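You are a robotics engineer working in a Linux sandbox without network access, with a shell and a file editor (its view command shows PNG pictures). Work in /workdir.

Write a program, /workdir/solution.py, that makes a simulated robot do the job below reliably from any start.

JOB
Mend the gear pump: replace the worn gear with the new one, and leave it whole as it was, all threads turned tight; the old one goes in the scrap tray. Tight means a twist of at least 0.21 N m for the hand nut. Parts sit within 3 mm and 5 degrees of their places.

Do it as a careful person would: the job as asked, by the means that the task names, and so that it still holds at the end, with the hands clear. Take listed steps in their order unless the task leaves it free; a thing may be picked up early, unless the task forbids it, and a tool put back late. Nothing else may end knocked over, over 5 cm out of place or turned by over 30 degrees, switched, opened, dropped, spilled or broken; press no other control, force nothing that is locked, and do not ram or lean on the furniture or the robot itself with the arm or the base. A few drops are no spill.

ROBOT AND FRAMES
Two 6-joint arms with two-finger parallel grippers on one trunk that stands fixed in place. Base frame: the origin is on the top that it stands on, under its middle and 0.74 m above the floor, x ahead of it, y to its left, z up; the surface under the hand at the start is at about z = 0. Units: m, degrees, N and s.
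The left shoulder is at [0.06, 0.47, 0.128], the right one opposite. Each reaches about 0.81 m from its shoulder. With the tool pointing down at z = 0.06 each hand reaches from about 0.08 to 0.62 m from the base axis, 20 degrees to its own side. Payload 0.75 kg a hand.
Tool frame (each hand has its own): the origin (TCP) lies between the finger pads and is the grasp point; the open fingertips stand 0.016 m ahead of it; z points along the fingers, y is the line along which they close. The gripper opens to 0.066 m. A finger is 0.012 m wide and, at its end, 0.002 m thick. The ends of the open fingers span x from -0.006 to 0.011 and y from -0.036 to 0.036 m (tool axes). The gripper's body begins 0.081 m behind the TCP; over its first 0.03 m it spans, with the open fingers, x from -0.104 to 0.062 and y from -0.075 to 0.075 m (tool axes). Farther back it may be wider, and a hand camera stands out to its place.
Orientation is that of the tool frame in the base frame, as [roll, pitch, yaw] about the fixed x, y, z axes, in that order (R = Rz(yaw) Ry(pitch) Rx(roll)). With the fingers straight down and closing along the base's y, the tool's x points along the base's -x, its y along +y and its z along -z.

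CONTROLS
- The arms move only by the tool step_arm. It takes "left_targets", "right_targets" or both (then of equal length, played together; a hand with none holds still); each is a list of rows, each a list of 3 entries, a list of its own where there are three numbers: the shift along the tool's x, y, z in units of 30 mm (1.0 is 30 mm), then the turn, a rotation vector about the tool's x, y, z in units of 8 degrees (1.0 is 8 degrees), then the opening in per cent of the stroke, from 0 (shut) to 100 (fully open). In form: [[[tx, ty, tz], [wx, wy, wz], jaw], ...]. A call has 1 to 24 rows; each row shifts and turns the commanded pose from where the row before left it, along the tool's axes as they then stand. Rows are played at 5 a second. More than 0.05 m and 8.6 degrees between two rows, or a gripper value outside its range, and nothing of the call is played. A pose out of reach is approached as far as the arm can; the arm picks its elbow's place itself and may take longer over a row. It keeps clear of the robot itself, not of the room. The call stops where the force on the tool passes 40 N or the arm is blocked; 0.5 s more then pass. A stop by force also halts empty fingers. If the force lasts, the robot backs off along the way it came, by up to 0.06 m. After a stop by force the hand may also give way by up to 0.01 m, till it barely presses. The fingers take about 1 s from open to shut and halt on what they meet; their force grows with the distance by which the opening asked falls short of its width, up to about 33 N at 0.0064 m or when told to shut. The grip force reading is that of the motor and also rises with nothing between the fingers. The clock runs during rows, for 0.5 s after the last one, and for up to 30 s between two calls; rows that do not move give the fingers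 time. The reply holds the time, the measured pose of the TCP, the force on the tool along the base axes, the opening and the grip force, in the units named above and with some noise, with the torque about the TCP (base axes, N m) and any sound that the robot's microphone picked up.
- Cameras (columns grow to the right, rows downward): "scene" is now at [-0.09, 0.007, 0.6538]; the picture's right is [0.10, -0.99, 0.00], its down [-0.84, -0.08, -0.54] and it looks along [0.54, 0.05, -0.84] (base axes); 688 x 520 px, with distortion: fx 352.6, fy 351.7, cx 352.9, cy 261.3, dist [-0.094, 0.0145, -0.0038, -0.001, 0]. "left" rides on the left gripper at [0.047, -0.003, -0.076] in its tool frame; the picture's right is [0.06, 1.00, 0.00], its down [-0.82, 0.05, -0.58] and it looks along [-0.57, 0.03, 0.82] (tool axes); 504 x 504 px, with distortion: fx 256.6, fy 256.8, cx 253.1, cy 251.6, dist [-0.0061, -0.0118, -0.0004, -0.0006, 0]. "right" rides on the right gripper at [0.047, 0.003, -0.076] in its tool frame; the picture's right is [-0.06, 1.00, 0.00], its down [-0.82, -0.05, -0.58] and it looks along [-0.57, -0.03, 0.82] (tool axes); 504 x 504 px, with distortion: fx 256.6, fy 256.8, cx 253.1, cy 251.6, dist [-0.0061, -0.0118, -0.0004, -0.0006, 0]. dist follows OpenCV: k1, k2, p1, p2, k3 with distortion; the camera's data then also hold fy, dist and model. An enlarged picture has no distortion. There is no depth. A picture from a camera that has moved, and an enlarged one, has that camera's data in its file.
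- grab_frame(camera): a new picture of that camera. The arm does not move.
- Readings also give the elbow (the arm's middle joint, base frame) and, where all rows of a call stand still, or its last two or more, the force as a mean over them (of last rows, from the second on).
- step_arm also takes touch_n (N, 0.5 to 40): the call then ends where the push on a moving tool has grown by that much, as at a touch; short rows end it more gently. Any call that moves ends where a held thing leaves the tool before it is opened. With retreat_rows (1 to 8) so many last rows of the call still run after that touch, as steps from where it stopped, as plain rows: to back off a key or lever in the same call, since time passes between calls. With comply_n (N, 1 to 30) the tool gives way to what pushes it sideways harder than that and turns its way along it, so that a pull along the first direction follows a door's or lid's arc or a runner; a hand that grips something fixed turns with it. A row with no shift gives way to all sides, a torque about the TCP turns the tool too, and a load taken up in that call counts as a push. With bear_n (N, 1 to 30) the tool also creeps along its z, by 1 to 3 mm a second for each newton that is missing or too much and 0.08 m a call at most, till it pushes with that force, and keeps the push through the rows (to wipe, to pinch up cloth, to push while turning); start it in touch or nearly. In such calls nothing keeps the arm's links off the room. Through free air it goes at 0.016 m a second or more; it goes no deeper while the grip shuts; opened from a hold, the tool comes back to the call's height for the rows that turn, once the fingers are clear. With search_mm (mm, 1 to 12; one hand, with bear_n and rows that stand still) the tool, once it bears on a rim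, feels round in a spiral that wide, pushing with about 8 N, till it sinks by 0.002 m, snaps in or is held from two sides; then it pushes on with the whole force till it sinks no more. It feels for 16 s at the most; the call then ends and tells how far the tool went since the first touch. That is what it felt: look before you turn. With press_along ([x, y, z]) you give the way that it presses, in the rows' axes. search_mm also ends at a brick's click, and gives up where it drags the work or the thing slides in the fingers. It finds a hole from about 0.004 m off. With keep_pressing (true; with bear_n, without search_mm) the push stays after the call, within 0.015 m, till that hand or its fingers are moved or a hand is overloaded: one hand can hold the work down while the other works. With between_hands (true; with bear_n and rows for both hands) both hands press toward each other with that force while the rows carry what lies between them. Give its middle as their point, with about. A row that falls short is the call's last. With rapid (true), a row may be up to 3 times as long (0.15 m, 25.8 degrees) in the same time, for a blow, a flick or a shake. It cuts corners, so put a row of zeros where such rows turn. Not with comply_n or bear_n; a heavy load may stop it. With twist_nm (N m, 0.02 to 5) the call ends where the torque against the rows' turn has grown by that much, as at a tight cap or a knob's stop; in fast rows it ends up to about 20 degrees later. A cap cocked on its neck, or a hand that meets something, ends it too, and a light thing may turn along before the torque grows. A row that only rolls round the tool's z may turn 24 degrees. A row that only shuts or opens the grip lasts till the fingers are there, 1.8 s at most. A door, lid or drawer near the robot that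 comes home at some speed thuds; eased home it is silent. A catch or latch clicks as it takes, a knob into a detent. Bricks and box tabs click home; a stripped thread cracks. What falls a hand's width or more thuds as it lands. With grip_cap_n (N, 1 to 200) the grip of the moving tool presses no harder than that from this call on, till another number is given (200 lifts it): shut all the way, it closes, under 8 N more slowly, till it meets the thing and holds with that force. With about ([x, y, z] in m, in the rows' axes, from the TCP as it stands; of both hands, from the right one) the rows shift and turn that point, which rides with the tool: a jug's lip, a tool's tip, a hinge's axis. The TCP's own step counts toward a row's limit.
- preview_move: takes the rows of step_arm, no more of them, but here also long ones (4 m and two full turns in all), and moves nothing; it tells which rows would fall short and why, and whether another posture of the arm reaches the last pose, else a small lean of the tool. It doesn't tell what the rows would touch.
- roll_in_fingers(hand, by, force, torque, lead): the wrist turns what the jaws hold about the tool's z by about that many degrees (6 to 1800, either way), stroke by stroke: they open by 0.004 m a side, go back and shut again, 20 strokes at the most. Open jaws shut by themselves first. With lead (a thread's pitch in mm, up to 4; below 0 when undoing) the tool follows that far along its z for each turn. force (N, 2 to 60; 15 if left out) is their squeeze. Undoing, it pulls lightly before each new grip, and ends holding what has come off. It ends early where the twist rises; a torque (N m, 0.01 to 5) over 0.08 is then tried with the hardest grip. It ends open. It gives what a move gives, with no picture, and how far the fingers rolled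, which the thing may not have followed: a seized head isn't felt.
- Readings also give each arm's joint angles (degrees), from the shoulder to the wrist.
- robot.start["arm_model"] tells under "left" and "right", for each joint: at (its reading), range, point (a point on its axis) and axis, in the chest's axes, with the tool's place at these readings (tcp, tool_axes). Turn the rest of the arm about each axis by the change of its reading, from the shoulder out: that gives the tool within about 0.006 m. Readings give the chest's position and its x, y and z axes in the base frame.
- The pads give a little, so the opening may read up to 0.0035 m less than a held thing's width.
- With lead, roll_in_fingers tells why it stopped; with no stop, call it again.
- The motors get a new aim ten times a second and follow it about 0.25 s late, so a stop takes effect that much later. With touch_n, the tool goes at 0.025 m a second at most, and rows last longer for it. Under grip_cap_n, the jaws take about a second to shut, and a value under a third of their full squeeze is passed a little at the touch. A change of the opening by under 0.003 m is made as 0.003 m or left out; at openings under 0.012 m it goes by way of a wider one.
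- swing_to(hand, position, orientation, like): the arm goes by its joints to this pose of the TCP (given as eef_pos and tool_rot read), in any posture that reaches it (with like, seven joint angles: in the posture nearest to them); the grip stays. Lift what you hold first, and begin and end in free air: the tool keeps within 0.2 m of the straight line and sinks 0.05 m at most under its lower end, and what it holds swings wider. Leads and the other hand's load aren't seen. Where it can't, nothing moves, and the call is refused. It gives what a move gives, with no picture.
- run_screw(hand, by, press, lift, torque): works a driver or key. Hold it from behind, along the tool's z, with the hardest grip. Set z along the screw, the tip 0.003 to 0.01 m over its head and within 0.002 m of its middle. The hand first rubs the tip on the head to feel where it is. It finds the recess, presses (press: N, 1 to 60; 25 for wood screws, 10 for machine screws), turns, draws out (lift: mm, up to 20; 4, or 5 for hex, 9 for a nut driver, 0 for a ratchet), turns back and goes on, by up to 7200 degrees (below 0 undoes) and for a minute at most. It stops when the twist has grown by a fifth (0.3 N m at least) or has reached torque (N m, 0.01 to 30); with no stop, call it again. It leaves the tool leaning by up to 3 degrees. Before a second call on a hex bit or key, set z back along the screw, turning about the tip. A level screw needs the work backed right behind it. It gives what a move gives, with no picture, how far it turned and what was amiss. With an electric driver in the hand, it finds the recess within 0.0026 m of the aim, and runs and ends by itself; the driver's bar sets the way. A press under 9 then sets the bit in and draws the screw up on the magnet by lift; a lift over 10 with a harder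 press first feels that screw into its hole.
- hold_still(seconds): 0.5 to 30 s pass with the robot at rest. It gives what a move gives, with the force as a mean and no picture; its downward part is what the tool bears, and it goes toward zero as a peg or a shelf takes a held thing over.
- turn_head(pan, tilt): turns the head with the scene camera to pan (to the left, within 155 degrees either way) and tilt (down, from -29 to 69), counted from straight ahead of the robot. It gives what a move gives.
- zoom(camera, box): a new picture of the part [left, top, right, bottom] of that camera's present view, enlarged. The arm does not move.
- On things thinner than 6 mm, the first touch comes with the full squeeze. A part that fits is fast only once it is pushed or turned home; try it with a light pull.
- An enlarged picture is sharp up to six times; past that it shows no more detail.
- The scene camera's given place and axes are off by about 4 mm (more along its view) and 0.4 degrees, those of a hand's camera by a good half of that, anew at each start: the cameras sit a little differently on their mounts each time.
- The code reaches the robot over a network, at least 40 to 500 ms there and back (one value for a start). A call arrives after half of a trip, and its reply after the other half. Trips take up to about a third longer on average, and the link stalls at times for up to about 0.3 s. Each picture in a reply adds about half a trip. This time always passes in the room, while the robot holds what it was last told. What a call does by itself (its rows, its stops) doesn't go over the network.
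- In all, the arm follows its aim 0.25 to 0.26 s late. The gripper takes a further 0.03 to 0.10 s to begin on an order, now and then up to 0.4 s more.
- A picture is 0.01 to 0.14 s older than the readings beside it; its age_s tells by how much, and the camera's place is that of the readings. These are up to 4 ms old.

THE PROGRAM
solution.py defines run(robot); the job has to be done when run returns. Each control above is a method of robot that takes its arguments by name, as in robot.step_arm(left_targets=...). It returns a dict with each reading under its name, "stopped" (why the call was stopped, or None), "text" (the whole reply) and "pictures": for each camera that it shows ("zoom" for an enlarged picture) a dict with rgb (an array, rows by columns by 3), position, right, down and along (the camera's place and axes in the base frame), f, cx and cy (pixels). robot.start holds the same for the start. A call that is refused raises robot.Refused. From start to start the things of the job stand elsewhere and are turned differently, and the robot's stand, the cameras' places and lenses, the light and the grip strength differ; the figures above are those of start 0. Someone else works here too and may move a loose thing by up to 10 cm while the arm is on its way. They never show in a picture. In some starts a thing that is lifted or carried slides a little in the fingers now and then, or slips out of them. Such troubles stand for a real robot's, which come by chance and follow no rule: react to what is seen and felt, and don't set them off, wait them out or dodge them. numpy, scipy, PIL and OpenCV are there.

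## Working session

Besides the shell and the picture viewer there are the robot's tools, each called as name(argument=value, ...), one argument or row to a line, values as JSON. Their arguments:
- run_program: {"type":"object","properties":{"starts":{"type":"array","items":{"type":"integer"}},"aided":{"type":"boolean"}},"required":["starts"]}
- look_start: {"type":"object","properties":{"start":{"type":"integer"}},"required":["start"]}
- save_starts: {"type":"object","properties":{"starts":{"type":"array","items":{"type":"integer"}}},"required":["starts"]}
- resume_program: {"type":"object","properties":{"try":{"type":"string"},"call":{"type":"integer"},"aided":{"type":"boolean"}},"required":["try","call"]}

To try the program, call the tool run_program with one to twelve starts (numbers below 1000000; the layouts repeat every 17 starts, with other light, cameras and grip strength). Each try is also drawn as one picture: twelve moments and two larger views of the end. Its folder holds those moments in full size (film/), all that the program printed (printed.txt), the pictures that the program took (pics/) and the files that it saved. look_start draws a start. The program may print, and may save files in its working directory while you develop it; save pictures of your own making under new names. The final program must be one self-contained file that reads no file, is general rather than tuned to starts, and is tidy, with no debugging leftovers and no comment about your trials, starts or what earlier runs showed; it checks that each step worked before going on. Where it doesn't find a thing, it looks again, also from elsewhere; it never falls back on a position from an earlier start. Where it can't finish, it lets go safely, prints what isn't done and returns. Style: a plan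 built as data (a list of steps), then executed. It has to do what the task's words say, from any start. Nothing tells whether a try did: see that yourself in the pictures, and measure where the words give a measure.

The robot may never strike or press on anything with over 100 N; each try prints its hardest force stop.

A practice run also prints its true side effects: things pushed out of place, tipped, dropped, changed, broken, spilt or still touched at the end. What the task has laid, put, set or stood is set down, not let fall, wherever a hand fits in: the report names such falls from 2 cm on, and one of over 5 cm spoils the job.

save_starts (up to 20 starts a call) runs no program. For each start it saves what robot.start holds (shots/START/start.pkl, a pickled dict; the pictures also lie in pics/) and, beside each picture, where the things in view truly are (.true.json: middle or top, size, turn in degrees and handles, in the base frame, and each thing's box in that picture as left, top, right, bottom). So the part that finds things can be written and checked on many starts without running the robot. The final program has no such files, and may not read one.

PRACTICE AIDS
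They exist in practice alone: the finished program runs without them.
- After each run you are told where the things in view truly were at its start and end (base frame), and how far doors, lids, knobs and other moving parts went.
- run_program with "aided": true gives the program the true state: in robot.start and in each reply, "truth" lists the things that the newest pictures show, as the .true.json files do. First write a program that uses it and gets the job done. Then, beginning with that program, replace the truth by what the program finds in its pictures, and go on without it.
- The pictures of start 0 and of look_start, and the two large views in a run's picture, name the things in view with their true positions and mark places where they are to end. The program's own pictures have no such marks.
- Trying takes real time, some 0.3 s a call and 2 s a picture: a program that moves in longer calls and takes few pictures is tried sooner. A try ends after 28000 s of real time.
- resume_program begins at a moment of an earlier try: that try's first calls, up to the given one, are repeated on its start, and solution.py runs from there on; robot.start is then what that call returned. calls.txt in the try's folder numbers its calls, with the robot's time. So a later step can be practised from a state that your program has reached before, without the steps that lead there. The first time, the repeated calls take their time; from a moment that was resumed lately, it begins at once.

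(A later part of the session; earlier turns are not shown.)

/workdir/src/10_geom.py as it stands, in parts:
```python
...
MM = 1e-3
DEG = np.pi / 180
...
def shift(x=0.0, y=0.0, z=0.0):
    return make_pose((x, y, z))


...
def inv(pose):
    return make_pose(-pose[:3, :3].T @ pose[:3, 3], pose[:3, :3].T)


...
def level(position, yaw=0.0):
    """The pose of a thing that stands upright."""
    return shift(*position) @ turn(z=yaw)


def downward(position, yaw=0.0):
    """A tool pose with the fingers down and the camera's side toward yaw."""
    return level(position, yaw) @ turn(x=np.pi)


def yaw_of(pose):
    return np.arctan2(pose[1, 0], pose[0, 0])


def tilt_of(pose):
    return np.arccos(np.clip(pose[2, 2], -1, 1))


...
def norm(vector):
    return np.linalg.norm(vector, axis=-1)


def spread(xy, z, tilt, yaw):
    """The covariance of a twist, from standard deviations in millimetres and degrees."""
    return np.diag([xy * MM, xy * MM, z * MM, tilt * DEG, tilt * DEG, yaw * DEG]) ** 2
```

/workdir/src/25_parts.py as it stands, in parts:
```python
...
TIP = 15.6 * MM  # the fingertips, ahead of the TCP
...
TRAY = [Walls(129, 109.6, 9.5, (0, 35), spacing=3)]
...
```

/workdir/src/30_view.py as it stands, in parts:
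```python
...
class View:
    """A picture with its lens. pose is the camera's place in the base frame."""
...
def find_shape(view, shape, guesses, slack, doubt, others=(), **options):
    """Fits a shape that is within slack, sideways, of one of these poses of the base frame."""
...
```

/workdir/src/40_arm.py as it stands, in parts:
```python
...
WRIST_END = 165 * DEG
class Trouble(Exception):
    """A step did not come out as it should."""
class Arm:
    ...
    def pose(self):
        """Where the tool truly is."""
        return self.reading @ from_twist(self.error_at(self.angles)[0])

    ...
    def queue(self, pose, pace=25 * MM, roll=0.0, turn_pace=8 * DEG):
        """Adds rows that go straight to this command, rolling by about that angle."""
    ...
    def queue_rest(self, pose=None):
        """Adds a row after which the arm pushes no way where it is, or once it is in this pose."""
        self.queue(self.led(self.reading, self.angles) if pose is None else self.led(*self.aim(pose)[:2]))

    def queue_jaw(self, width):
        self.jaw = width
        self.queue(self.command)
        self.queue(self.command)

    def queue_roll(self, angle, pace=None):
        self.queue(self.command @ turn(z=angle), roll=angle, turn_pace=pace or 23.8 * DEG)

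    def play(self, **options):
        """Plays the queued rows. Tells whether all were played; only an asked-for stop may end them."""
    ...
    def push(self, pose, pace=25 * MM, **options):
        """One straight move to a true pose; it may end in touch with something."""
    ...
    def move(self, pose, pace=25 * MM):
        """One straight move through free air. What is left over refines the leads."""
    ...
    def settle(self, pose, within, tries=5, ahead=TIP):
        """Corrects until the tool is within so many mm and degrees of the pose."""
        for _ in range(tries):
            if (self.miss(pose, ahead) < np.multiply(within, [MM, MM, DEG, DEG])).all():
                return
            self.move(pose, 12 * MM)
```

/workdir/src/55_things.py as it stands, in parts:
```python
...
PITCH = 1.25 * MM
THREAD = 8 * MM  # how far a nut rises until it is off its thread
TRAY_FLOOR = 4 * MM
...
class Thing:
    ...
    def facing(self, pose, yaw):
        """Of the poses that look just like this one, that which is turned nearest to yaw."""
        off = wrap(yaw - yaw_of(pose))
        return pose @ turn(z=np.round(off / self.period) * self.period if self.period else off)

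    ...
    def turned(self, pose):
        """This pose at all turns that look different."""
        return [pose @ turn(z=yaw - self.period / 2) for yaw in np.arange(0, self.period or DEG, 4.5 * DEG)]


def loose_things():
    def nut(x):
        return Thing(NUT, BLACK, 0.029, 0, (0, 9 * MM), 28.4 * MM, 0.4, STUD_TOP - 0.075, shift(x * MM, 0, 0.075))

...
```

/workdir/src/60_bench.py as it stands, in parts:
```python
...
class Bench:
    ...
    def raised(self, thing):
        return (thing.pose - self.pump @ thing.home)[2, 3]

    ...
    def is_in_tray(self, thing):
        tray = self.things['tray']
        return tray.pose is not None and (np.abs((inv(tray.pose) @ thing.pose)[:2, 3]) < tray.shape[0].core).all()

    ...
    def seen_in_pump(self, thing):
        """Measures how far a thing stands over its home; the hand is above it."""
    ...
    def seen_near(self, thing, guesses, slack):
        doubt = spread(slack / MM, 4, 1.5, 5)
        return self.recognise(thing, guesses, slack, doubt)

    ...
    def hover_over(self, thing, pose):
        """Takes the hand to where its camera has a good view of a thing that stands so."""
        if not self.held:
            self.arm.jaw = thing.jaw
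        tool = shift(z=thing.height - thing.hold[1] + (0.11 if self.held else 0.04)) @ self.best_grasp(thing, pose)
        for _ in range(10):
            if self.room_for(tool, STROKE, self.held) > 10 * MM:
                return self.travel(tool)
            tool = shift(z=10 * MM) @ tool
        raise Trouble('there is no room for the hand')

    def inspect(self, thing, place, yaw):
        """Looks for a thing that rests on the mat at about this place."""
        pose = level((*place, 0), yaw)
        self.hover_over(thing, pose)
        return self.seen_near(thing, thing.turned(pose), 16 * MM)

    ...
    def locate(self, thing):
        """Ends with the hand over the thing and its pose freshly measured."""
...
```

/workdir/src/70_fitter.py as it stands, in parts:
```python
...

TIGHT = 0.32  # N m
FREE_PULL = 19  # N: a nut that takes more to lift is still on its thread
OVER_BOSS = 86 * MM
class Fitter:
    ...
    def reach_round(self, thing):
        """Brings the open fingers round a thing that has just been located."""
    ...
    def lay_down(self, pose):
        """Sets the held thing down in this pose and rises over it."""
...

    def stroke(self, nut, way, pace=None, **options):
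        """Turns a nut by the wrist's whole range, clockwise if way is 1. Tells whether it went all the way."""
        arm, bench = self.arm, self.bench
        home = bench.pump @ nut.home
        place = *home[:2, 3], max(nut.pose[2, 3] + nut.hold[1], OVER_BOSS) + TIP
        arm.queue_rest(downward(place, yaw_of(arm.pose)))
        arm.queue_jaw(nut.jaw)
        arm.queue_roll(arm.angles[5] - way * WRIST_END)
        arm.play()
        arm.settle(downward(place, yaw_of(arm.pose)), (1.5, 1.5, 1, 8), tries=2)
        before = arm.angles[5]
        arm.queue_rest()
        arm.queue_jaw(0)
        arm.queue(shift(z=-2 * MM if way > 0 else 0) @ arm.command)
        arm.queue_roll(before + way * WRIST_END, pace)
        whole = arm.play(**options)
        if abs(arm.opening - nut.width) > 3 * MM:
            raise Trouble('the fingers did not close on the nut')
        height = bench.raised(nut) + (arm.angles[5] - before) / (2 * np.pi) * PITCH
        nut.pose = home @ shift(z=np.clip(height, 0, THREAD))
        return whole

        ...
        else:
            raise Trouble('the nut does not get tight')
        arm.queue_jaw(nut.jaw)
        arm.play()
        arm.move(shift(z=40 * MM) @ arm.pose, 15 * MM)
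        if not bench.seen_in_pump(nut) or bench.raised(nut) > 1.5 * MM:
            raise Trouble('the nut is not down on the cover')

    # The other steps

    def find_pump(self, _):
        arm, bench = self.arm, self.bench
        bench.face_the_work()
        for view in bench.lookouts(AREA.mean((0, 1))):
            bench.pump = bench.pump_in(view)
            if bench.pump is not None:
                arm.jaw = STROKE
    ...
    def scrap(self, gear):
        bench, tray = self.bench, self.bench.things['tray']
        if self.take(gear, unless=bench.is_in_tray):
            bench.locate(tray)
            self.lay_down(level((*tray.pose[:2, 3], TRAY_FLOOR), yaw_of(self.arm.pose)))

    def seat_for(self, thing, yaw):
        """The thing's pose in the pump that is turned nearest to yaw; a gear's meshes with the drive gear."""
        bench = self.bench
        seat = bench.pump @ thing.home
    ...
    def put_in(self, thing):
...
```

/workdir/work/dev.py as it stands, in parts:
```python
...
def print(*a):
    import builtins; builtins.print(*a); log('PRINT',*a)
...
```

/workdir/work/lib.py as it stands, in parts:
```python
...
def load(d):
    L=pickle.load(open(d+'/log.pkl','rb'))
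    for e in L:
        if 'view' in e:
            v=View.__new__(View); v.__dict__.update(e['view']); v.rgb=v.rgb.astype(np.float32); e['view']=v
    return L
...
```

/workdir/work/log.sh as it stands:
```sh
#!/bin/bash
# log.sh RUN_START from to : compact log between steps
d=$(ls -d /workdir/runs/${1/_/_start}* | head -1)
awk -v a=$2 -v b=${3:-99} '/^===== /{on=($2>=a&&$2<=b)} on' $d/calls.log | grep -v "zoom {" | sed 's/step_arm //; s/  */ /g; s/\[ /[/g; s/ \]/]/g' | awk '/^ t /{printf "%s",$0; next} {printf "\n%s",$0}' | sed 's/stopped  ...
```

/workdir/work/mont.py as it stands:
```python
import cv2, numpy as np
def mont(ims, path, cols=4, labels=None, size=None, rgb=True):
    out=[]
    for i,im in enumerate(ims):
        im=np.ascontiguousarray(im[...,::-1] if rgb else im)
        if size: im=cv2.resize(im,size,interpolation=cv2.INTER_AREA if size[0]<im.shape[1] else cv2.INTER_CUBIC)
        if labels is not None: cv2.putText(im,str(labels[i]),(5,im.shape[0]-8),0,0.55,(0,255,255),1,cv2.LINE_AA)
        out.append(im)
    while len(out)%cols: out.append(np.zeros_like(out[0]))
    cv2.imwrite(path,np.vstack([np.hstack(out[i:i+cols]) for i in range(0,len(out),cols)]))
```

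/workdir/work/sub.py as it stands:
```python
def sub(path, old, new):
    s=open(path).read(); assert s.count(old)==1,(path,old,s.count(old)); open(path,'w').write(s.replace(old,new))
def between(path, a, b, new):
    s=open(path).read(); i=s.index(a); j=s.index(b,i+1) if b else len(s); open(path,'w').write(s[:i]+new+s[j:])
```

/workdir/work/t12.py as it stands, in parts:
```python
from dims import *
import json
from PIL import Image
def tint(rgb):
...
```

```bash
cd /workdir && work/log.sh 018_12 7 7 | cut -c1-230 | head -50; grep -l "left the tool" runs/*/calls.log; grep -B3 -A1 "left the tool" runs/01[4-7]*/calls.log | cut -c1-260
```

```text
===== 7 put the worn gear in the scrap tray
 > take
 > locate
 > travel
151 rows 6 d [-19.33 -0.3 4.08] w [0.01 -0.13 14.72] jaw 26.0 t 304.9 (786) F [2.2 0. 7.1] M [0.37 0.2 0.03] open 25.6 grip 0.0 q5 -40.8 tip [-19.18 -0.56 111.56] yaw -14.0 tilt [-0.52 -0.54]
 fit 43 PUMP sup 0.98 n 296 [-0.06 -0.22 0.15] yaw 0.0 tilt [0.07 0.01] off [-0.06 -0.22 0.15 -0.01 0.07 0.]
 fit 44 GEAR sup 0.99 n 198 [-15.89 -0.04 15.31] yaw -18.0 tilt [0.07 -0.1] off [-0.45 -0.19 0. 0.07 0.09 0.03]
 recognise worn gear True
 TRUE worn gear [-16. -0. 40.] yaw -162.0 tilt 0 [0.015, 0.065]
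 > reach_round
154 rows 3 d [-1.17 -3.41 40.79] w [0.82 0.56 0.66] jaw 26.0 t 307.7 (792) F [0.5 -1.2 6.5] M [0.44 0.13 -0.02] open 25.6 grip 0.2 q5 -41.5 tip [-18.86 1.15 71.81] yaw -14.7 tilt [-0.09 0.06]
 fit 45 PUMP sup 0.95 n 205 [0.05 -0.13 0.43] yaw -0.1 tilt [-0.02 0.] off [0.05 -0.13 0.43 -0. -0.02 -0.06]
 fit 46 GEAR sup 0.97 n 178 [-15.72 -0.06 15.5] yaw -18.0 tilt [-0.13 -0.05] off [-0.29 -0.16 0.19 0.08 -0.11 0.04]
 recognise worn gear True
 TRUE worn gear [-16. -0. 40.] yaw -162.0 tilt 0 [0.015, 0.065]
157 rows 4 d [-0.43 -0.28 20.15] w [-0.1 0.09 -0.11] jaw 26.0 t 310.8 (799) F [1.4 -2.2 7.] M [0.37 0.26 0.02] open 25.6 grip 0.1 q5 -41.4 tip [-18.81 0.78 50.91] yaw -14.6 tilt [0.21 0.12]
 > close_on
158 rows 3 d [-1.12 1.96 -6.22] w [-0.45 -0.68 -0.14] jaw 0.0 t 312.7 (803) F [0. 1.6 0.5] M [-0.35 -0.09 0.02] open 10.7 grip 32.5 q5 -41.4 tip [-18.59 0.58 50.71] yaw -14.7 tilt [0.21 0.12]
159 rows 9 d [-0.21 3.65 -44.63] w [-0.93 -0.73 -0.27] jaw 0.0 t 315.7 (809) F [1.8 -4. 2.4] M [0.33 0.22 0.03] open 0.0 grip 26.0 q5 -41.2 tip [-18.86 -0.17 84.57] yaw -14.5 tilt [0.03 -0.21]
 STOP row 9 (left hand): the held thing left the tool
160 swing_to {'hand': 'left', 'position': [0.21548426952363528, 0.20074844615279183, 0.10584667239233028], 'like': [61.8, -3.7, 0.0, 120.0, -3.3, 64.0, -41.2], 'orientation': [177.094784139043, -1.2216268356958238, 75.690001067598
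PRINT put the worn gear in the scrap tray: row 9 (left hand): the held thing left the tool
 > recover
 > let_go
161 rows 3 d [0.84 -0.77 1.] w [0.23 0.35 0.02] jaw 26.0 t 318.7 (813) F [1.2 0.3 -2.8] M [-0.38 -0.1 -0.05] open 26.0 grip 0.1 q5 -41.1 tip [-18.27 -0.25 84.72] yaw -14.5 tilt [0.33 -0.27]
162 rows 3 d [0.14 2.71 -36.33] w [-0.79 -0.55 -0.25] jaw 26.0 t 320.2 (815) F [1.2 0.8 -9.] M [-0.37 -0.24 -0.03] open 26.0 grip 0.0 q5 -40.9 tip [-17.7 -0.09 113.64] yaw -14.5 tilt [0.46 -0.32]
 > take
 > locate
 > travel
163 rows 5 d [0.99 -1.13 -9.42] w [0.79 0.4 0.04] jaw 26.0 t 322.1 (818) F [-0.1 0.8 -8.8] M [-0.38 -0.28 -0.02] open 26.0 grip 0.0 q5 -40.9 tip [-17.35 1.52 123.57] yaw -14.4 tilt [1.21 0.36]
 fit 47 PUMP sup 0.93 n 353 [0.1 0.15 0.04] yaw -0.0 tilt [0.02 -0.01] off [0.1 0.15 0.04 0.01 0.02 -0.01]
 fit 48 GEAR sup 0.27 n 53 [-15.4 0.27 48.33] yaw 3.7 tilt [1.46 0.03] off [0.02 0.27 -0.83 0.08 1.46 -0.83]
 recognise worn gear False
 TRUE worn gear [-16. -0. 40.] yaw -161.0 tilt 0 [0.015, 0.065]
 fit 49 GEAR sup 0.99 n 179 [-15.89 0.18 15.22] yaw -17.0 tilt [0.11 -0.03] off [-0.53 0.02 -3.08 -0. 0.12 1.02]
 recognise worn gear True
 TRUE worn gear [-16. -0. 40.] yaw -161.0 tilt 0 [0.015, 0.065]
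 > reach_round
167 rows 4 d [-2.12 -2.76 65.92] w [0.83 0.5 0.61] jaw 26.0 t 326.2 (827) F [1.3 -2. 6.9] M [0.44 0.21 0.] open 26.0 grip 0.0 q5 -41.3 tip [-18.84 0.88 70.] yaw -14.7 tilt [0.37 0.19]
 fit 50 PUMP sup 0.93 n 200 [0.11 -0.16 0.27] yaw -0.0 tilt [-0.02 -0.] off [0.11 -0.16 0.27 0. -0.02 -0.01]
 fit 51 GEAR sup 0.98 n 181 [-15.67 0.22 15.56] yaw -17.0 tilt [-0. -0.06] off [-0.33 0.12 0.26 0.06 0.02 0.98]
 recognise worn gear True
 TRUE worn gear [-16. -0. 40.] yaw -161.0 tilt 0 [0.015, 0.065]
170 rows 4 d [-1.46 -1.71 19.47] w [-0.12 -0.12 0.27] jaw 26.0 t 329.2 (833) F [2.6 -1.6 6.5] M [0.34 0.25 0.06] open 26.0 grip 0.0 q5 -40.9 tip [-18.98 0.91 50.57] yaw -14.5 tilt [0.04 -0.23]
 > close_on
171 rows 3 d [-1.24 2.11 -5.77] w [-0.74 -0.6 -0.35] jaw 0.0 t 331.1 (837) F [0. 1.1 0.3] M [-0.44 -0.11 -0.01] open 10.7 grip 32.9 q5 -40.8 tip [-18.84 1.01 50.37] yaw -14.5 tilt [0.14 -0.25]
172 rows 9 d [0.07 4.27 -44.36] w [-0.86 -0.59 -0.36] jaw 0.0 t 333.8 (844) F [1.2 0.2 -9.1] M [-0.41 -0.13 -0.01] open 10.7 grip 33.1 q5 -41.0 tip [-18.83 1.08 87.55] yaw -14.7 tilt [0.08 -0.4]
 > check_grip
 fit 52 GEAR sup 0.90 n 96 [-15.94 -0.11 53.34] yaw -17.1 tilt [-0.05 0.16] off [-0.3 -0.5 0.79 -0.04 -0.01 0.13]
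runs/016_start1/calls.log
runs/016_start12/calls.log
runs/018_start12/calls.log
runs/016_start1/calls.log-  > take
runs/016_start1/calls.log-78 step_arm  rows 6 d [ -1.28   0.9  -19.4 ] w [-0.02 -0.42 -0.01] jaw 0.0
runs/016_start1/calls.log-      t 183.9 (523) F [ 0.8 -1.  -0.3] M [ 0.13  0.04 -0.05] open 0.0 grip 25.6 q5 164.5 tip [-42.46   1.83 113.3 ] yaw -153.4 tilt [1.74 0.86]
runs/016_start1/calls.log:      STOP stopped in row 5 (left hand): the held thing left the tool; the commanded pose is now the measured one
runs/016_start1/calls.log:PRINT set the right nut aside: stopped in row 5 (left hand): the held thing left the tool; the commanded pose is now the measured one
runs/016_start1/calls.log-  > recover
--
runs/016_start1/calls.log-      t 199.3 (558) F [ 5.8 -6.7  3.3] M [ 0.33  0.26 -0.01] open 28.7 grip 32.7 q5 -57.5 tip [-45.42   0.04  89.77] yaw -15.2 tilt [-0.37 -0.17]
runs/016_start1/calls.log-91 step_arm  rows 7 d [ -1.64   0.7  -34.74] w [-1.1  -0.83  0.05] jaw 0.0
runs/016_start1/calls.log-      t 202.0 (565) F [ 1.1 -1.4  2.6] M [ 0.29  0.13 -0.01] open 0.0 grip 26.0 q5 -57.5 tip [-43.98   0.61 116.77] yaw -15.2 tilt [-0.69 -0.6 ]
runs/016_start1/calls.log:      STOP stopped in row 7 (left hand): the held thing left the tool; the commanded pose is now the measured one
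runs/016_start1/calls.log:PRINT set the right nut aside: stopped in row 7 (left hand): the held thing left the tool; the commanded pose is now the measured one
runs/016_start1/calls.log-PRINT step 4 set the right nut aside FAILED call 91 t 202.0 real 565
--
runs/016_start12/calls.log-  > take
runs/016_start12/calls.log-72 step_arm  rows 6 d [ -0.34  -1.07 -19.31] w [-0.12 -0.35 -0.05] jaw 0.0
runs/016_start12/calls.log-      t 183.6 (472) F [0.8 0.2 1.2] M [0.17 0.18 0.03] open 0.0 grip 24.9 q5 163.2 tip [-44.2   -0.86 110.87] yaw -171.9 tilt [0.32 0.15]
runs/016_start12/calls.log:      STOP stopped in row 6 (left hand): the held thing left the tool; the commanded pose is now the measured one
runs/016_start12/calls.log:PRINT set the right nut aside: stopped in row 6 (left hand): the held thing left the tool; the commanded pose is now the measured one
runs/016_start12/calls.log-  > recover
```

```bash
cd /workdir && cat work/sub.py && PYTHONPATH=work python3 - <<'EOF'
from sub import *
f='src/70_fitter.py'
sub(f,'''TIGHT = 0.32  # N m
''','''SNUG, TIGHT = 0.15, 0.4  # N m as read, which includes the wrist's own friction
''')
between(f,"    def stroke(self","    # The other steps",'''    def regrip(self, nut, way):
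        """Grips a nut anew, with the wrist wound back for a stroke that is clockwise if way is 1."""
        arm = self.arm
        place = *(self.bench.pump @ nut.home)[:2, 3], max(nut.pose[2, 3] + nut.hold[1], OVER_BOSS) + TIP
        arm.queue_rest(downward(place, yaw_of(arm.pose)))
        arm.queue_jaw(nut.jaw)
        arm.queue_roll(arm.angles[5] - way * WRIST_END)
        arm.play()
        arm.settle(downward(place, yaw_of(arm.pose)), (1.5, 1.5, 1, 8), tries=2)
        arm.queue_rest()
        arm.queue_jaw(0)
        arm.queue(shift(z=-1.5 * MM * (way > 0)) @ arm.command)

    def turn_nut(self, nut, angle, pace=None, **options):
        """Turns the gripped nut clockwise and keeps count of its height."""
        arm, bench = self.arm, self.bench
        before = arm.angles[5]
        arm.queue_roll(angle, pace)
        arm.play(**options)
        if abs(arm.opening - nut.width) > 3 * MM:
            raise Trouble('the fingers did not close on the nut')
        height = bench.raised(nut) + (arm.angles[5] - before) / (2 * np.pi) * PITCH
        nut.pose = bench.pump @ nut.home @ shift(z=np.clip(height, 0, THREAD))

    def unscrew(self, nut):
        """Turns a nut between the open fingers until a light pull lifts it."""
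        arm, bench = self.arm, self.bench
        for _ in range(11):
            self.regrip(nut, -1)
            self.turn_nut(nut, arm.angles[5] - WRIST_END)
            if bench.raised(nut) > THREAD - PITCH / 2:
                tool = arm.pose
                arm.push(shift(z=4.5 * MM) @ tool, 2 * MM)
                if (arm.pose - tool)[2, 3] > 2.2 * MM and arm.pull < FREE_PULL:
                    bench.held, bench.grip = nut, inv(tool) @ nut.facing(nut.pose, yaw_of(tool))
                    return
                arm.push(tool)
        raise Trouble('the nut does not come off')

    def tighten(self, nut):
        """Runs a nut down, and turns it in small steps once it resists, until it is tight."""
        arm = self.arm
        for _ in range(11):
            self.regrip(nut, 1)
            torques = [0.0]
            while arm.angles[5] > 10 * DEG - WRIST_END and len(torques) < 60:
                self.turn_nut(nut, (1 if torques[-1] > TIGHT else 2.5) * DEG)
                torques.append(arm.torque)
                if min(torques[-2:]) > TIGHT:
                    return
                if max(torques[-2:]) < SNUG:
                    pace = 15 * DEG if self.bench.raised(nut) < 3 * PITCH else None
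                    self.turn_nut(nut, arm.angles[5] + WRIST_END, pace, twist_nm=SNUG)
        raise Trouble('the nut does not get tight')

    def screw_on(self, nut):
        arm, bench = self.arm, self.bench
        self.put_in(nut)
        self.reach_round(nut)
        self.tighten(nut)
        arm.queue_jaw(nut.jaw)
        arm.play()
        arm.move(shift(z=40 * MM) @ arm.pose, 15 * MM)
        if not bench.seen_in_pump(nut) or bench.raised(nut) > 1.5 * MM:
            raise Trouble('the nut is not down on the cover')

''')
sub(f,'''            self.lay_down(level((*tray.pose[:2, 3], TRAY_FLOOR), yaw_of(self.arm.pose)))
''','''            self.lay_down(level((*tray.pose[:2, 3], TRAY_FLOOR), yaw_of(self.arm.pose)))
            bench.locate(tray)
            if not bench.is_in_tray(gear):
                raise Trouble('the gear is not in the tray')
''')
f='src/60_bench.py'
sub(f,"return self.seen_near(thing, thing.turned(pose), 16 * MM)","return self.seen_near(thing, thing.turned(pose), 10 * MM + thing.size / 5)")
sub(f,"(0.11 if self.held else 0.04)","(0.11 if self.held or thing.shape is TRAY else 0.04)")
EOF
grep -n "def stroke\|def regrip\|# The other" src/70_fitter.py; ls work/t2*.py; cat work/t22.py
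```

```text
def sub(path, old, new):
    s=open(path).read(); assert s.count(old)==1,(path,old,s.count(old)); open(path,'w').write(s.replace(old,new))
def between(path, a, b, new):
    s=open(path).read(); i=s.index(a); j=s.index(b,i+1) if b else len(s); open(path,'w').write(s[:i]+new+s[j:])
100:    def regrip(self, nut, way):
166:    # The other steps
work/t2.py
work/t20.py
work/t21.py
work/t22.py
import sys; sys.path.insert(0,'/workdir/work')
from lib import *
import pickle
np.set_printoptions(precision=2,suppress=True,linewidth=170)
for s in (1,3):
    D=pickle.load(open(f'/workdir/runs/017_start{s}/data.pkl','rb'))
    L=[];W=[];tags=[]
    for d in D:
        lead=np.linalg.solve(d['J'],to_twist(inv(d['reading'])@d['command']))/DEG
        R=d['reading'][:3,:3]; J=d['J']
        W.append(np.r_[J[:3].T@(R.T@d['F']),J[3:].T@(R.T@d['M'])])
        L.append(lead);tags.append(d['tag'])
    L,W,tags=np.array(L),np.array(W),np.array(tags)
    g=np.isin(tags,['b','e','swing'])
    print('start',s,'lead range',L[g].min(0),L[g].max(0))
    for j in range(6):
        print(j,'corr',np.array([np.corrcoef(W[g,k],L[g,j])[0,1] for k in range(12)]))
    for t in ['a','swing','b','touch','c','d','e','f']:
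        m=tags==t; print(t.ljust(6),np.sort(L[m],0)[0],np.sort(L[m],0)[-1])
```

```bash
cd /workdir && cat >> work/lib.py <<'EOF'
_F={}
def rundir(run): return glob.glob('/workdir/runs/'+run.replace('_','_start'))[0]
def fit_rec(run,n):
    """(view, record) of a logged fit"""
    d=rundir(run)
    if d not in _F: _F[d]={f['n']:f for f in pickle.load(open(d+'/fits.pkl','rb'))}
    f=_F[d][n]; v=View.__new__(View); v.__dict__.update(f['view'])
    for c in range(f['call'],0,-1):
        g=glob.glob(f'{d}/pics/{c:03d}_*.png')
        if g: break
    v.raw=cv2.imread(g[0])[...,::-1].astype(np.float32); v.rgb=cv2.GaussianBlur(v.raw,(0,0),.7); v.blocked=cv2.imdecode(f['blocked'],0)
    return v,f
def others_of(f): return [(globals()[k],p) for k,p in f['others'] if k]
def show_pose(T,P=np.eye(4)):
    T=inv(P)@T; return '%s yaw %.1f tilt %.1f %s'%(T[:3,3]/MM,yaw_of(T)/DEG,tilt_of(T)/DEG,T[:3,2])
EOF
cat > work/t23.py <<'EOF'
import sys; sys.path.insert(0,'/workdir/work')
from lib import *
T=loose_things()['tray']; ims=[]
for run in ['018_10','018_1','018_9','018_12']:
  fit_rec(run,1)
  for n,f in _F[rundir(run)].items() if 0 else [(k,v) for k,v in __import__('lib')._F[rundir(run)].items() if v['name']=='TRAY']:
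    v,f=fit_rec(run,n); g=v.pose@f['guess']
    for slack in (16,32):
        fit=find_shape(v,TRAY,T.turned(g),slack*MM,spread(slack,4,1.5,5),others_of(f),glare=.7)
        print(run,n,slack,round(fit.support,2),show_pose(v.pose@fit.pose,f['pump']),(v.pose@fit.pose-g)[:2,3]/MM)
EOF
sed -i 's/_F\[rundir(run)\].items() if 0 else //' work/t23.py; python3 work/t23.py
```

```text
018_10 48 16 0.4 [-203.5    88.46    1.76] yaw -14.5 tilt 0.3 [ 0.   -0.01  1.  ] [5.16 5.23]
018_10 48 32 0.4 [-190.26   85.17    0.88] yaw -14.4 tilt 0.4 [ 0.01 -0.    1.  ] [ 8.58 18.44]
018_10 50 16 0.56 [-212.44  104.64   -1.58] yaw -87.3 tilt 1.6 [0.03 0.   1.  ] [-11.11  -3.54]
018_10 50 32 0.55 [-212.51  104.65   -1.63] yaw -87.3 tilt 1.7 [ 0.03 -0.    1.  ] [-11.12  -3.61]
018_10 52 16 0.21 [-196.85   99.59    1.75] yaw -74.2 tilt 0.3 [-0. -0.  1.] [-5.9  12.01]
018_10 52 32 0.22 [-191.57   66.4    -3.08] yaw -10.5 tilt 0.5 [-0.   -0.01  1.  ] [27.34 16.93]
018_1 48 16 0.71 [-198.31  105.36   -2.45] yaw -0.8 tilt 2.9 [-0.05  0.02  1.  ] [ 1.03 12.46]
018_1 48 32 0.63 [-192.09  105.53   -1.97] yaw -0.9 tilt 2.7 [-0.05  0.01  1.  ] [ 0.84 18.68]Traceback (most recent call last):
  File "/workdir/work/t23.py", line 9, in <module>
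    fit=find_shape(v,TRAY,T.turned(g),slack*MM,spread(slack,4,1.5,5),others_of(f),glare=.7)
  File "/workdir/src/30_view.py", line 148, in find_shape
    guess, start = best_alignment(view, shape, guesses, reach, others)
                   ~~~~~~~~~~~~~~^^^^^^^^^^^^^^^^^^^^^^^^^^^^^^^^^^^^^
  File "/workdir/src/30_view.py", line 125, in best_alignment
    step = np.where(view.blocked, 0, step / (step + 8))
ValueError: operands could not be broadcast together with shapes (504,504) () (516,688) 
```

```bash
cd /workdir && cat runs/018_start1/pics/231_zoom.json; PYTHONPATH=work python3 - <<'EOF'
from sub import *
sub('work/lib.py','''    for c in range(f['call'],0,-1):
        g=glob.glob(f'{d}/pics/{c:03d}_*.png')
        if g: break
''','''    if d not in _J: _J[d]=[(p,json.load(open(p))) for p in sorted(glob.glob(d+'/pics/*.json')) if 'true' not in p]
    g=[min(_J[d],key=lambda e:abs(e[1]['cx']-v.centre[0])+abs(e[1]['cy']-v.centre[1])+abs(e[1].get('f',e[1].get('fx'))-v.focal[0])+20*norm(np.array(e[1]['position'])-v.pose[:3,3])+.002*abs(int(e[0].split('/')[-1].split('_')[0])-f['call']*1.17))[0][:-5]+'.png']
''')
sub('work/lib.py','_F={}','import json\n_F={};_J={}')
EOF
python3 work/t23.py
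```

```text
{"position": [0.392, 0.2433, 0.1859], "right": [0.9749, -0.2216, -0.0226], "down": [-0.1677, -0.797, 0.5802], "along": [-0.1467, -0.5618, -0.8141], "f": 791.0, "cx": 311.2, "cy": 582.8, "age_s": 0.036}018_10 48 16 0.64 [-204.01   89.26    1.79] yaw -75.6 tilt 0.5 [0.01 0.01 1.  ] [4.35 4.73]
018_10 48 32 0.95 [-210.37   74.56   -1.24] yaw -165.7 tilt 1.0 [0.01 0.01 1.  ] [18.99 -1.78]
018_10 50 16 0.71 [-203.52   87.17    0.97] yaw -75.6 tilt 0.5 [ 0.01 -0.    1.  ] [6.44 5.2 ]
018_10 50 32 0.95 [-210.22   74.44   -1.54] yaw -165.6 tilt 0.9 [0.01 0.01 1.  ] [19.1  -1.64]
018_10 52 16 0.62 [-202.96   88.93    2.77] yaw -75.0 tilt 2.6 [-0.04  0.02  1.  ] [4.69 5.78]
018_10 52 32 0.94 [-210.16   74.38   -1.26] yaw -165.7 tilt 1.0 [0.01 0.01 1.  ] [19.16 -1.58]
018_1 48 16 0.95 [-199.27   97.03   -0.42] yaw -11.6 tilt 0.4 [-0.   -0.01  1.  ] [ 9.37 11.53]
018_1 48 32 0.94 [-199.27   97.01   -0.43] yaw -11.6 tilt 0.3 [-0.   -0.01  1.  ] [ 9.39 11.53]
018_9 49 16 0.96 [-201.99   43.16   -0.81] yaw -34.3 tilt 1.5 [0.01 0.02 1.  ] [13.73  2.9 ]
018_9 49 32 0.97 [-201.96   43.17   -0.84] yaw -34.3 tilt 1.4 [0.01 0.02 1.  ] [13.73  2.93]
018_12 53 16 1.0 [-201.17    7.02    1.13] yaw -14.0 tilt 0.3 [-0.    0.01  1.  ] [ 7.49 -1.29]
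018_12 53 32 1.0 [-201.18    7.      1.1 ] yaw -14.0 tilt 0.3 [-0.    0.01  1.  ] [ 7.51 -1.3 ]
```

```bash
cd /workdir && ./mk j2
```

```text
1566 solution.py
```

run_program(
  starts=[11,13,14,15],
  aided=true,
)

```text
start 11: the program ran to its end; ended at 147 s after 96 calls; force stops 0; side effects: none; picture: runs/019_start11/film.png
truly, at the start (base frame, m): new gear middle [0.352, 0.363, 0.025], turned -134.0 degrees; wear plate middle [0.26, 0.272, 0.052], turned -90.0 degrees; bearing plate middle [0.26, 0.272, 0.061], turned -90.0 degrees; pump cover middle [0.26, 0.272, 0.077], turned -90.0 degrees; hand nut middle [0.26, 0.318, 0.084], turned -90.0 degrees; hand nut middle [0.26, 0.226, 0.084], turned -90.0 degrees; scrap tray top [0.235, 0.084, 0.004], turned -59.0 degrees; stirrer gland middle [0.262, -0.669, 0.077], turned -90.0 degrees; stem thermometer middle [0.2, -0.669, 0.049], turned -90.0 degrees; leaflet middle [0.539, -0.308, 0.133], turned -90.0 degrees; leaflet middle [0.529, 0.142, 0.133], turned -86.0 degrees
truly, at the end (base frame, m): new gear middle [0.352, 0.363, 0.025], turned -134.0 degrees; wear plate middle [0.26, 0.272, 0.052], turned -90.0 degrees; bearing plate middle [0.26, 0.272, 0.061], turned -90.0 degrees; pump cover middle [0.26, 0.272, 0.077], turned -90.0 degrees; hand nut middle [0.246, 0.386, 0.009], turned -168.0 degrees; hand nut middle [0.26, 0.226, 0.084], turned -90.0 degrees; scrap tray top [0.235, 0.084, 0.004], turned -59.0 degrees; scrap tray middle [0.235, 0.084, 0.018], turned -59.0 degrees; leaflet middle [0.529, 0.142, 0.133], turned -86.0 degrees; stirrer gland middle [0.262, -0.669, 0.077], turned -90.0 degrees; stem thermometer middle [0.2, -0.669, 0.049], turned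 -90.0 degrees; centring ring middle [0.226, -0.052, 0.007], turned -90.0 degrees; centring ring middle [0.298, -0.052, 0.007], turned -90.0 degrees; centring ring middle [0.37, -0.052, 0.007], turned -90.0 degrees; leaflet middle [0.539, -0.308, 0.133], turned -90.0 degrees; vent plug middle [0.315, -0.118, 0.024], turned -90.0 degrees
step 0 find the pump ok call 7 t 5.8 real 16
   checkpoint 1 at call 8
step 1 take off the left nut ok call 45 t 92.6 real 245
   checkpoint 2 at call 46
step 2 take off the right nut ok call 53 t 101.3 real 262
   checkpoint 3 at call 54
lift off the cover: stopped in row 7 (left hand): the held thing left the tool; the commanded pose is now the measured one
lift off the cover: stopped in row 7 (left hand): the held thing left the tool; the commanded pose is now the measured one
lift off the cover: stopped in row 7 (left hand): the held thing left the tool; the commanded pose is now the measured one
step 3 lift off the cover FAILED call 96 t 147.4 real 464

start 13: the program ran to its end; ended at 699 s after 444 calls; force stops 0; side effects: none; picture: runs/019_start13/film.png
truly, at the start (base frame, m): new gear middle [0.095, 0.33, 0.025], turned -78.0 degrees; wear plate middle [0.21, 0.222, 0.052], turned -90.0 degrees; bearing plate middle [0.21, 0.222, 0.061], turned -90.0 degrees; pump cover middle [0.21, 0.222, 0.077], turned -90.0 degrees; hand nut middle [0.21, 0.268, 0.084], turned -90.0 degrees; hand nut middle [0.21, 0.176, 0.084], turned -90.0 degrees; scrap tray top [0.154, 0.021, 0.004], turned -78.0 degrees; leaflet middle [0.489, -0.358, 0.133], turned -90.0 degrees; vacuum sensor middle [0.34, -0.172, 0.026], turned -90.0 degrees; vent plug middle [0.265, -0.168, 0.024], turned -90.0 degrees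; hose nozzle middle [0.19, -0.172, 0.024], turned -90.0 degrees
truly, at the end (base frame, m): wear plate middle [0.21, 0.222, 0.052], turned -90.0 degrees; bearing plate middle [0.211, 0.221, 0.061], turned -90.0 degrees; pump cover middle [0.21, 0.222, 0.077], turned -90.0 degrees; hand nut middle [0.21, 0.268, 0.084], turned -167.0 degrees; hand nut middle [0.21, 0.176, 0.084], turned -125.0 degrees; worn gear middle [0.155, 0.021, 0.029], turned -54.0 degrees; scrap tray top [0.154, 0.021, 0.004], turned -78.0 degrees; scrap tray middle [0.154, 0.021, 0.018], turned -78.0 degrees; leaflet middle [0.489, -0.358, 0.133], turned -90.0 degrees; leaflet middle [0.506, 0.113, 0.133], turned -101.0 degrees; centring ring middle [0.176, -0.102, 0.007], turned -90.0 degrees; centring ring middle [0.248, -0.102, 0.007], turned -90.0 degrees; centring ring middle [0.32, -0.102, 0.007], turned -90.0 degrees; vacuum sensor middle [0.34, -0.172, 0.026], turned -90.0 degrees; vent plug middle [0.265, -0.168, 0.024], turned -90.0 degrees; hose nozzle middle [0.19, -0.172, 0.024], turned -90.0 degrees
step 0 find the pump ok call 7 t 6.8 real 19
   checkpoint 1 at call 8
step 1 take off the left nut ok call 45 t 98.0 real 264
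   checkpoint 2 at call 46
step 2 take off the right nut ok call 81 t 186.8 real 511
   checkpoint 3 at call 82
step 3 lift off the cover ok call 101 t 212.7 real 595
   checkpoint 4 at call 102
step 4 lift off the bearing plate ok call 122 t 239.7 real 682
   checkpoint 5 at call 123
step 5 lift off the wear plate ok call 142 t 267.0 real 752
   checkpoint 6 at call 143
step 6 find the worn gear ok call 148 t 272.6 real 764
   checkpoint 7 at call 149
step 7 put the worn gear in the scrap tray ok call 172 t 303.9 real 830
   checkpoint 8 at call 173
step 8 put in the new gear ok call 200 t 336.0 real 917
   checkpoint 9 at call 201
step 9 put back the wear plate ok call 229 t 370.9 real 1009
   checkpoint 10 at call 230
step 10 put back the bearing plate ok call 254 t 400.6 real 1109
   checkpoint 11 at call 255
step 11 put back the cover ok call 280 t 429.7 real 1209
   checkpoint 12 at call 281
step 12 screw on the left nut ok call 341 t 541.0 real 1577
   checkpoint 13 at call 342
screw on the right nut: a part is no longer where it was
screw on the right nut: a part is no longer where it was
step 13 screw on the right nut ok call 426 t 673.0 real 1957
   checkpoint 14 at call 427
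step 14 go over the left nut again ok call 442 t 692.5 real 2023
   checkpoint 15 at call 443
step 15 take the hand away ok call 444 t 698.6 real 2030
   checkpoint 16 at call 444

start 14: the program ran to its end; ended at 305 s after 168 calls; force stops 0; side effects: pump worn is still touched; picture: runs/019_start14/film.png
truly, at the start (base frame, m): new gear middle [0.377, 0.204, 0.025], turned 109.0 degrees; wear plate middle [0.26, 0.272, 0.052], turned -90.0 degrees; bearing plate middle [0.26, 0.272, 0.061], turned -90.0 degrees; pump cover middle [0.26, 0.272, 0.077], turned -90.0 degrees; hand nut middle [0.26, 0.318, 0.084], turned -90.0 degrees; hand nut middle [0.26, 0.226, 0.084], turned -90.0 degrees; scrap tray top [0.161, 0.097, 0.004], turned -102.0 degrees; stirrer gland middle [0.262, -0.669, 0.077], turned -90.0 degrees; stem thermometer middle [0.2, -0.669, 0.049], turned -90.0 degrees; leaflet middle [0.539, -0.308, 0.133], turned -90.0 degrees; leaflet middle [0.55, 0.219, 0.133], turned -86.0 degrees
truly, at the end (base frame, m): drive gear middle [0.26, 0.287, 0.04], turned -90.0 degrees; new gear middle [0.377, 0.204, 0.025], turned 109.0 degrees; wear plate middle [0.29, 0.077, 0.004], turned -90.0 degrees; bearing plate middle [0.066, 0.238, 0.005], turned -90.0 degrees; pump cover middle [0.149, 0.273, 0.011], turned -89.0 degrees; hand nut middle [0.243, 0.383, 0.009], turned -168.0 degrees; hand nut middle [0.284, 0.168, 0.009], turned -149.0 degrees; worn gear middle [0.26, 0.257, 0.077], turned -72.0 degrees; scrap tray top [0.161, 0.097, 0.004], turned -102.0 degrees; scrap tray middle [0.161, 0.097, 0.018], turned -102.0 degrees; leaflet middle [0.55, 0.219, 0.133], turned -86.0 degrees; stirrer gland middle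 [0.262, -0.669, 0.077], turned -90.0 degrees; centring ring middle [0.226, -0.052, 0.007], turned -90.0 degrees; centring ring middle [0.298, -0.052, 0.007], turned -90.0 degrees; stem thermometer middle [0.2, -0.669, 0.049], turned -90.0 degrees; centring ring middle [0.37, -0.052, 0.007], turned -90.0 degrees
step 0 find the pump ok call 7 t 7.0 real 20
   checkpoint 1 at call 8
take off the left nut: the held part is not where it should be
step 1 take off the left nut ok call 47 t 103.0 real 277
   checkpoint 2 at call 48
step 2 take off the right nut ok call 83 t 194.7 real 516
   checkpoint 3 at call 84
step 3 lift off the cover ok call 103 t 221.9 real 603
   checkpoint 4 at call 104
step 4 lift off the bearing plate ok call 123 t 249.7 real 677
   checkpoint 5 at call 124
step 5 lift off the wear plate ok call 143 t 278.5 real 740
   checkpoint 6 at call 144
step 6 find the worn gear ok call 149 t 283.9 real 754
   checkpoint 7 at call 150
put the worn gear in the scrap tray: there is no room for the hand
put the worn gear in the scrap tray: there is no room for the hand
put the worn gear in the scrap tray: there is no room for the hand
step 7 put the worn gear in the scrap tray FAILED call 168 t 303.6 real 792

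start 15: the program ran to its end; ended at 401 s after 257 calls; force stops 0; side effects: none; picture: runs/019_start15/film.png
truly, at the start (base frame, m): new gear middle [0.221, 0.405, 0.025], turned 63.0 degrees; wear plate middle [0.26, 0.272, 0.052], turned -90.0 degrees; bearing plate middle [0.26, 0.272, 0.061], turned -90.0 degrees; pump cover middle [0.26, 0.272, 0.077], turned -90.0 degrees; hand nut middle [0.26, 0.318, 0.084], turned -90.0 degrees; hand nut middle [0.26, 0.226, 0.084], turned -90.0 degrees; scrap tray top [0.329, 0.097, 0.004], turned -96.0 degrees; stirrer gland middle [0.262, -0.669, 0.077], turned -90.0 degrees; stem thermometer middle [0.2, -0.669, 0.049], turned -90.0 degrees; leaflet middle [0.519, 0.186, 0.133], turned -87.0 degrees; leaflet middle [0.539, -0.308, 0.133], turned -90.0 degrees; scrap tray middle [0.329, 0.097, 0.018], turned -96.0 degrees
truly, at the end (base frame, m): drive gear middle [0.26, 0.287, 0.04], turned -90.0 degrees; new gear middle [0.187, 0.409, 0.018], turned 88.0 degrees; wear plate middle [0.108, 0.151, 0.004], turned -60.0 degrees; bearing plate middle [0.218, 0.114, 0.005], turned -90.0 degrees; pump cover middle [0.149, 0.266, 0.011], turned -90.0 degrees; hand nut middle [0.062, 0.261, 0.009], turned -167.0 degrees; hand nut middle [0.251, 0.377, 0.009], turned -140.0 degrees; worn gear middle [0.327, 0.102, 0.029], turned -69.0 degrees; scrap tray top [0.329, 0.097, 0.004], turned -96.0 degrees; centring ring middle [0.226, -0.052, 0.007], turned -90.0 degrees; scrap tray middle [0.329, 0.097, 0.018], turned -96.0 degrees; centring ring middle [0.298, -0.052, 0.007], turned -90.0 degrees; hose nozzle middle [0.24, -0.122, 0.024], turned -90.0 degrees; vent plug middle [0.315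, -0.118, 0.024], turned -90.0 degrees; centring ring middle [0.37, -0.052, 0.007], turned -90.0 degrees; stirrer gland middle [0.262, -0.669, 0.077], turned -90.0 degrees
step 0 find the pump ok call 7 t 5.7 real 16
   checkpoint 1 at call 8
step 1 take off the left nut ok call 42 t 92.3 real 255
   checkpoint 2 at call 43
step 2 take off the right nut ok call 91 t 192.8 real 519
   checkpoint 3 at call 92
step 3 lift off the cover ok call 112 t 218.0 real 606
   checkpoint 4 at call 113
step 4 lift off the bearing plate ok call 134 t 243.9 real 681
   checkpoint 5 at call 135
step 5 lift off the wear plate ok call 155 t 269.9 real 744
   checkpoint 6 at call 156
step 6 find the worn gear ok call 161 t 274.8 real 756
   checkpoint 7 at call 162
step 7 put the worn gear in the scrap tray ok call 186 t 304.8 real 821
   checkpoint 8 at call 187
put in the new gear: a part is nowhere to be seen
put in the new gear: a part is nowhere to be seen
put in the new gear: a part is nowhere to be seen
step 8 put in the new gear FAILED call 257 t 400.5 real 1008
```

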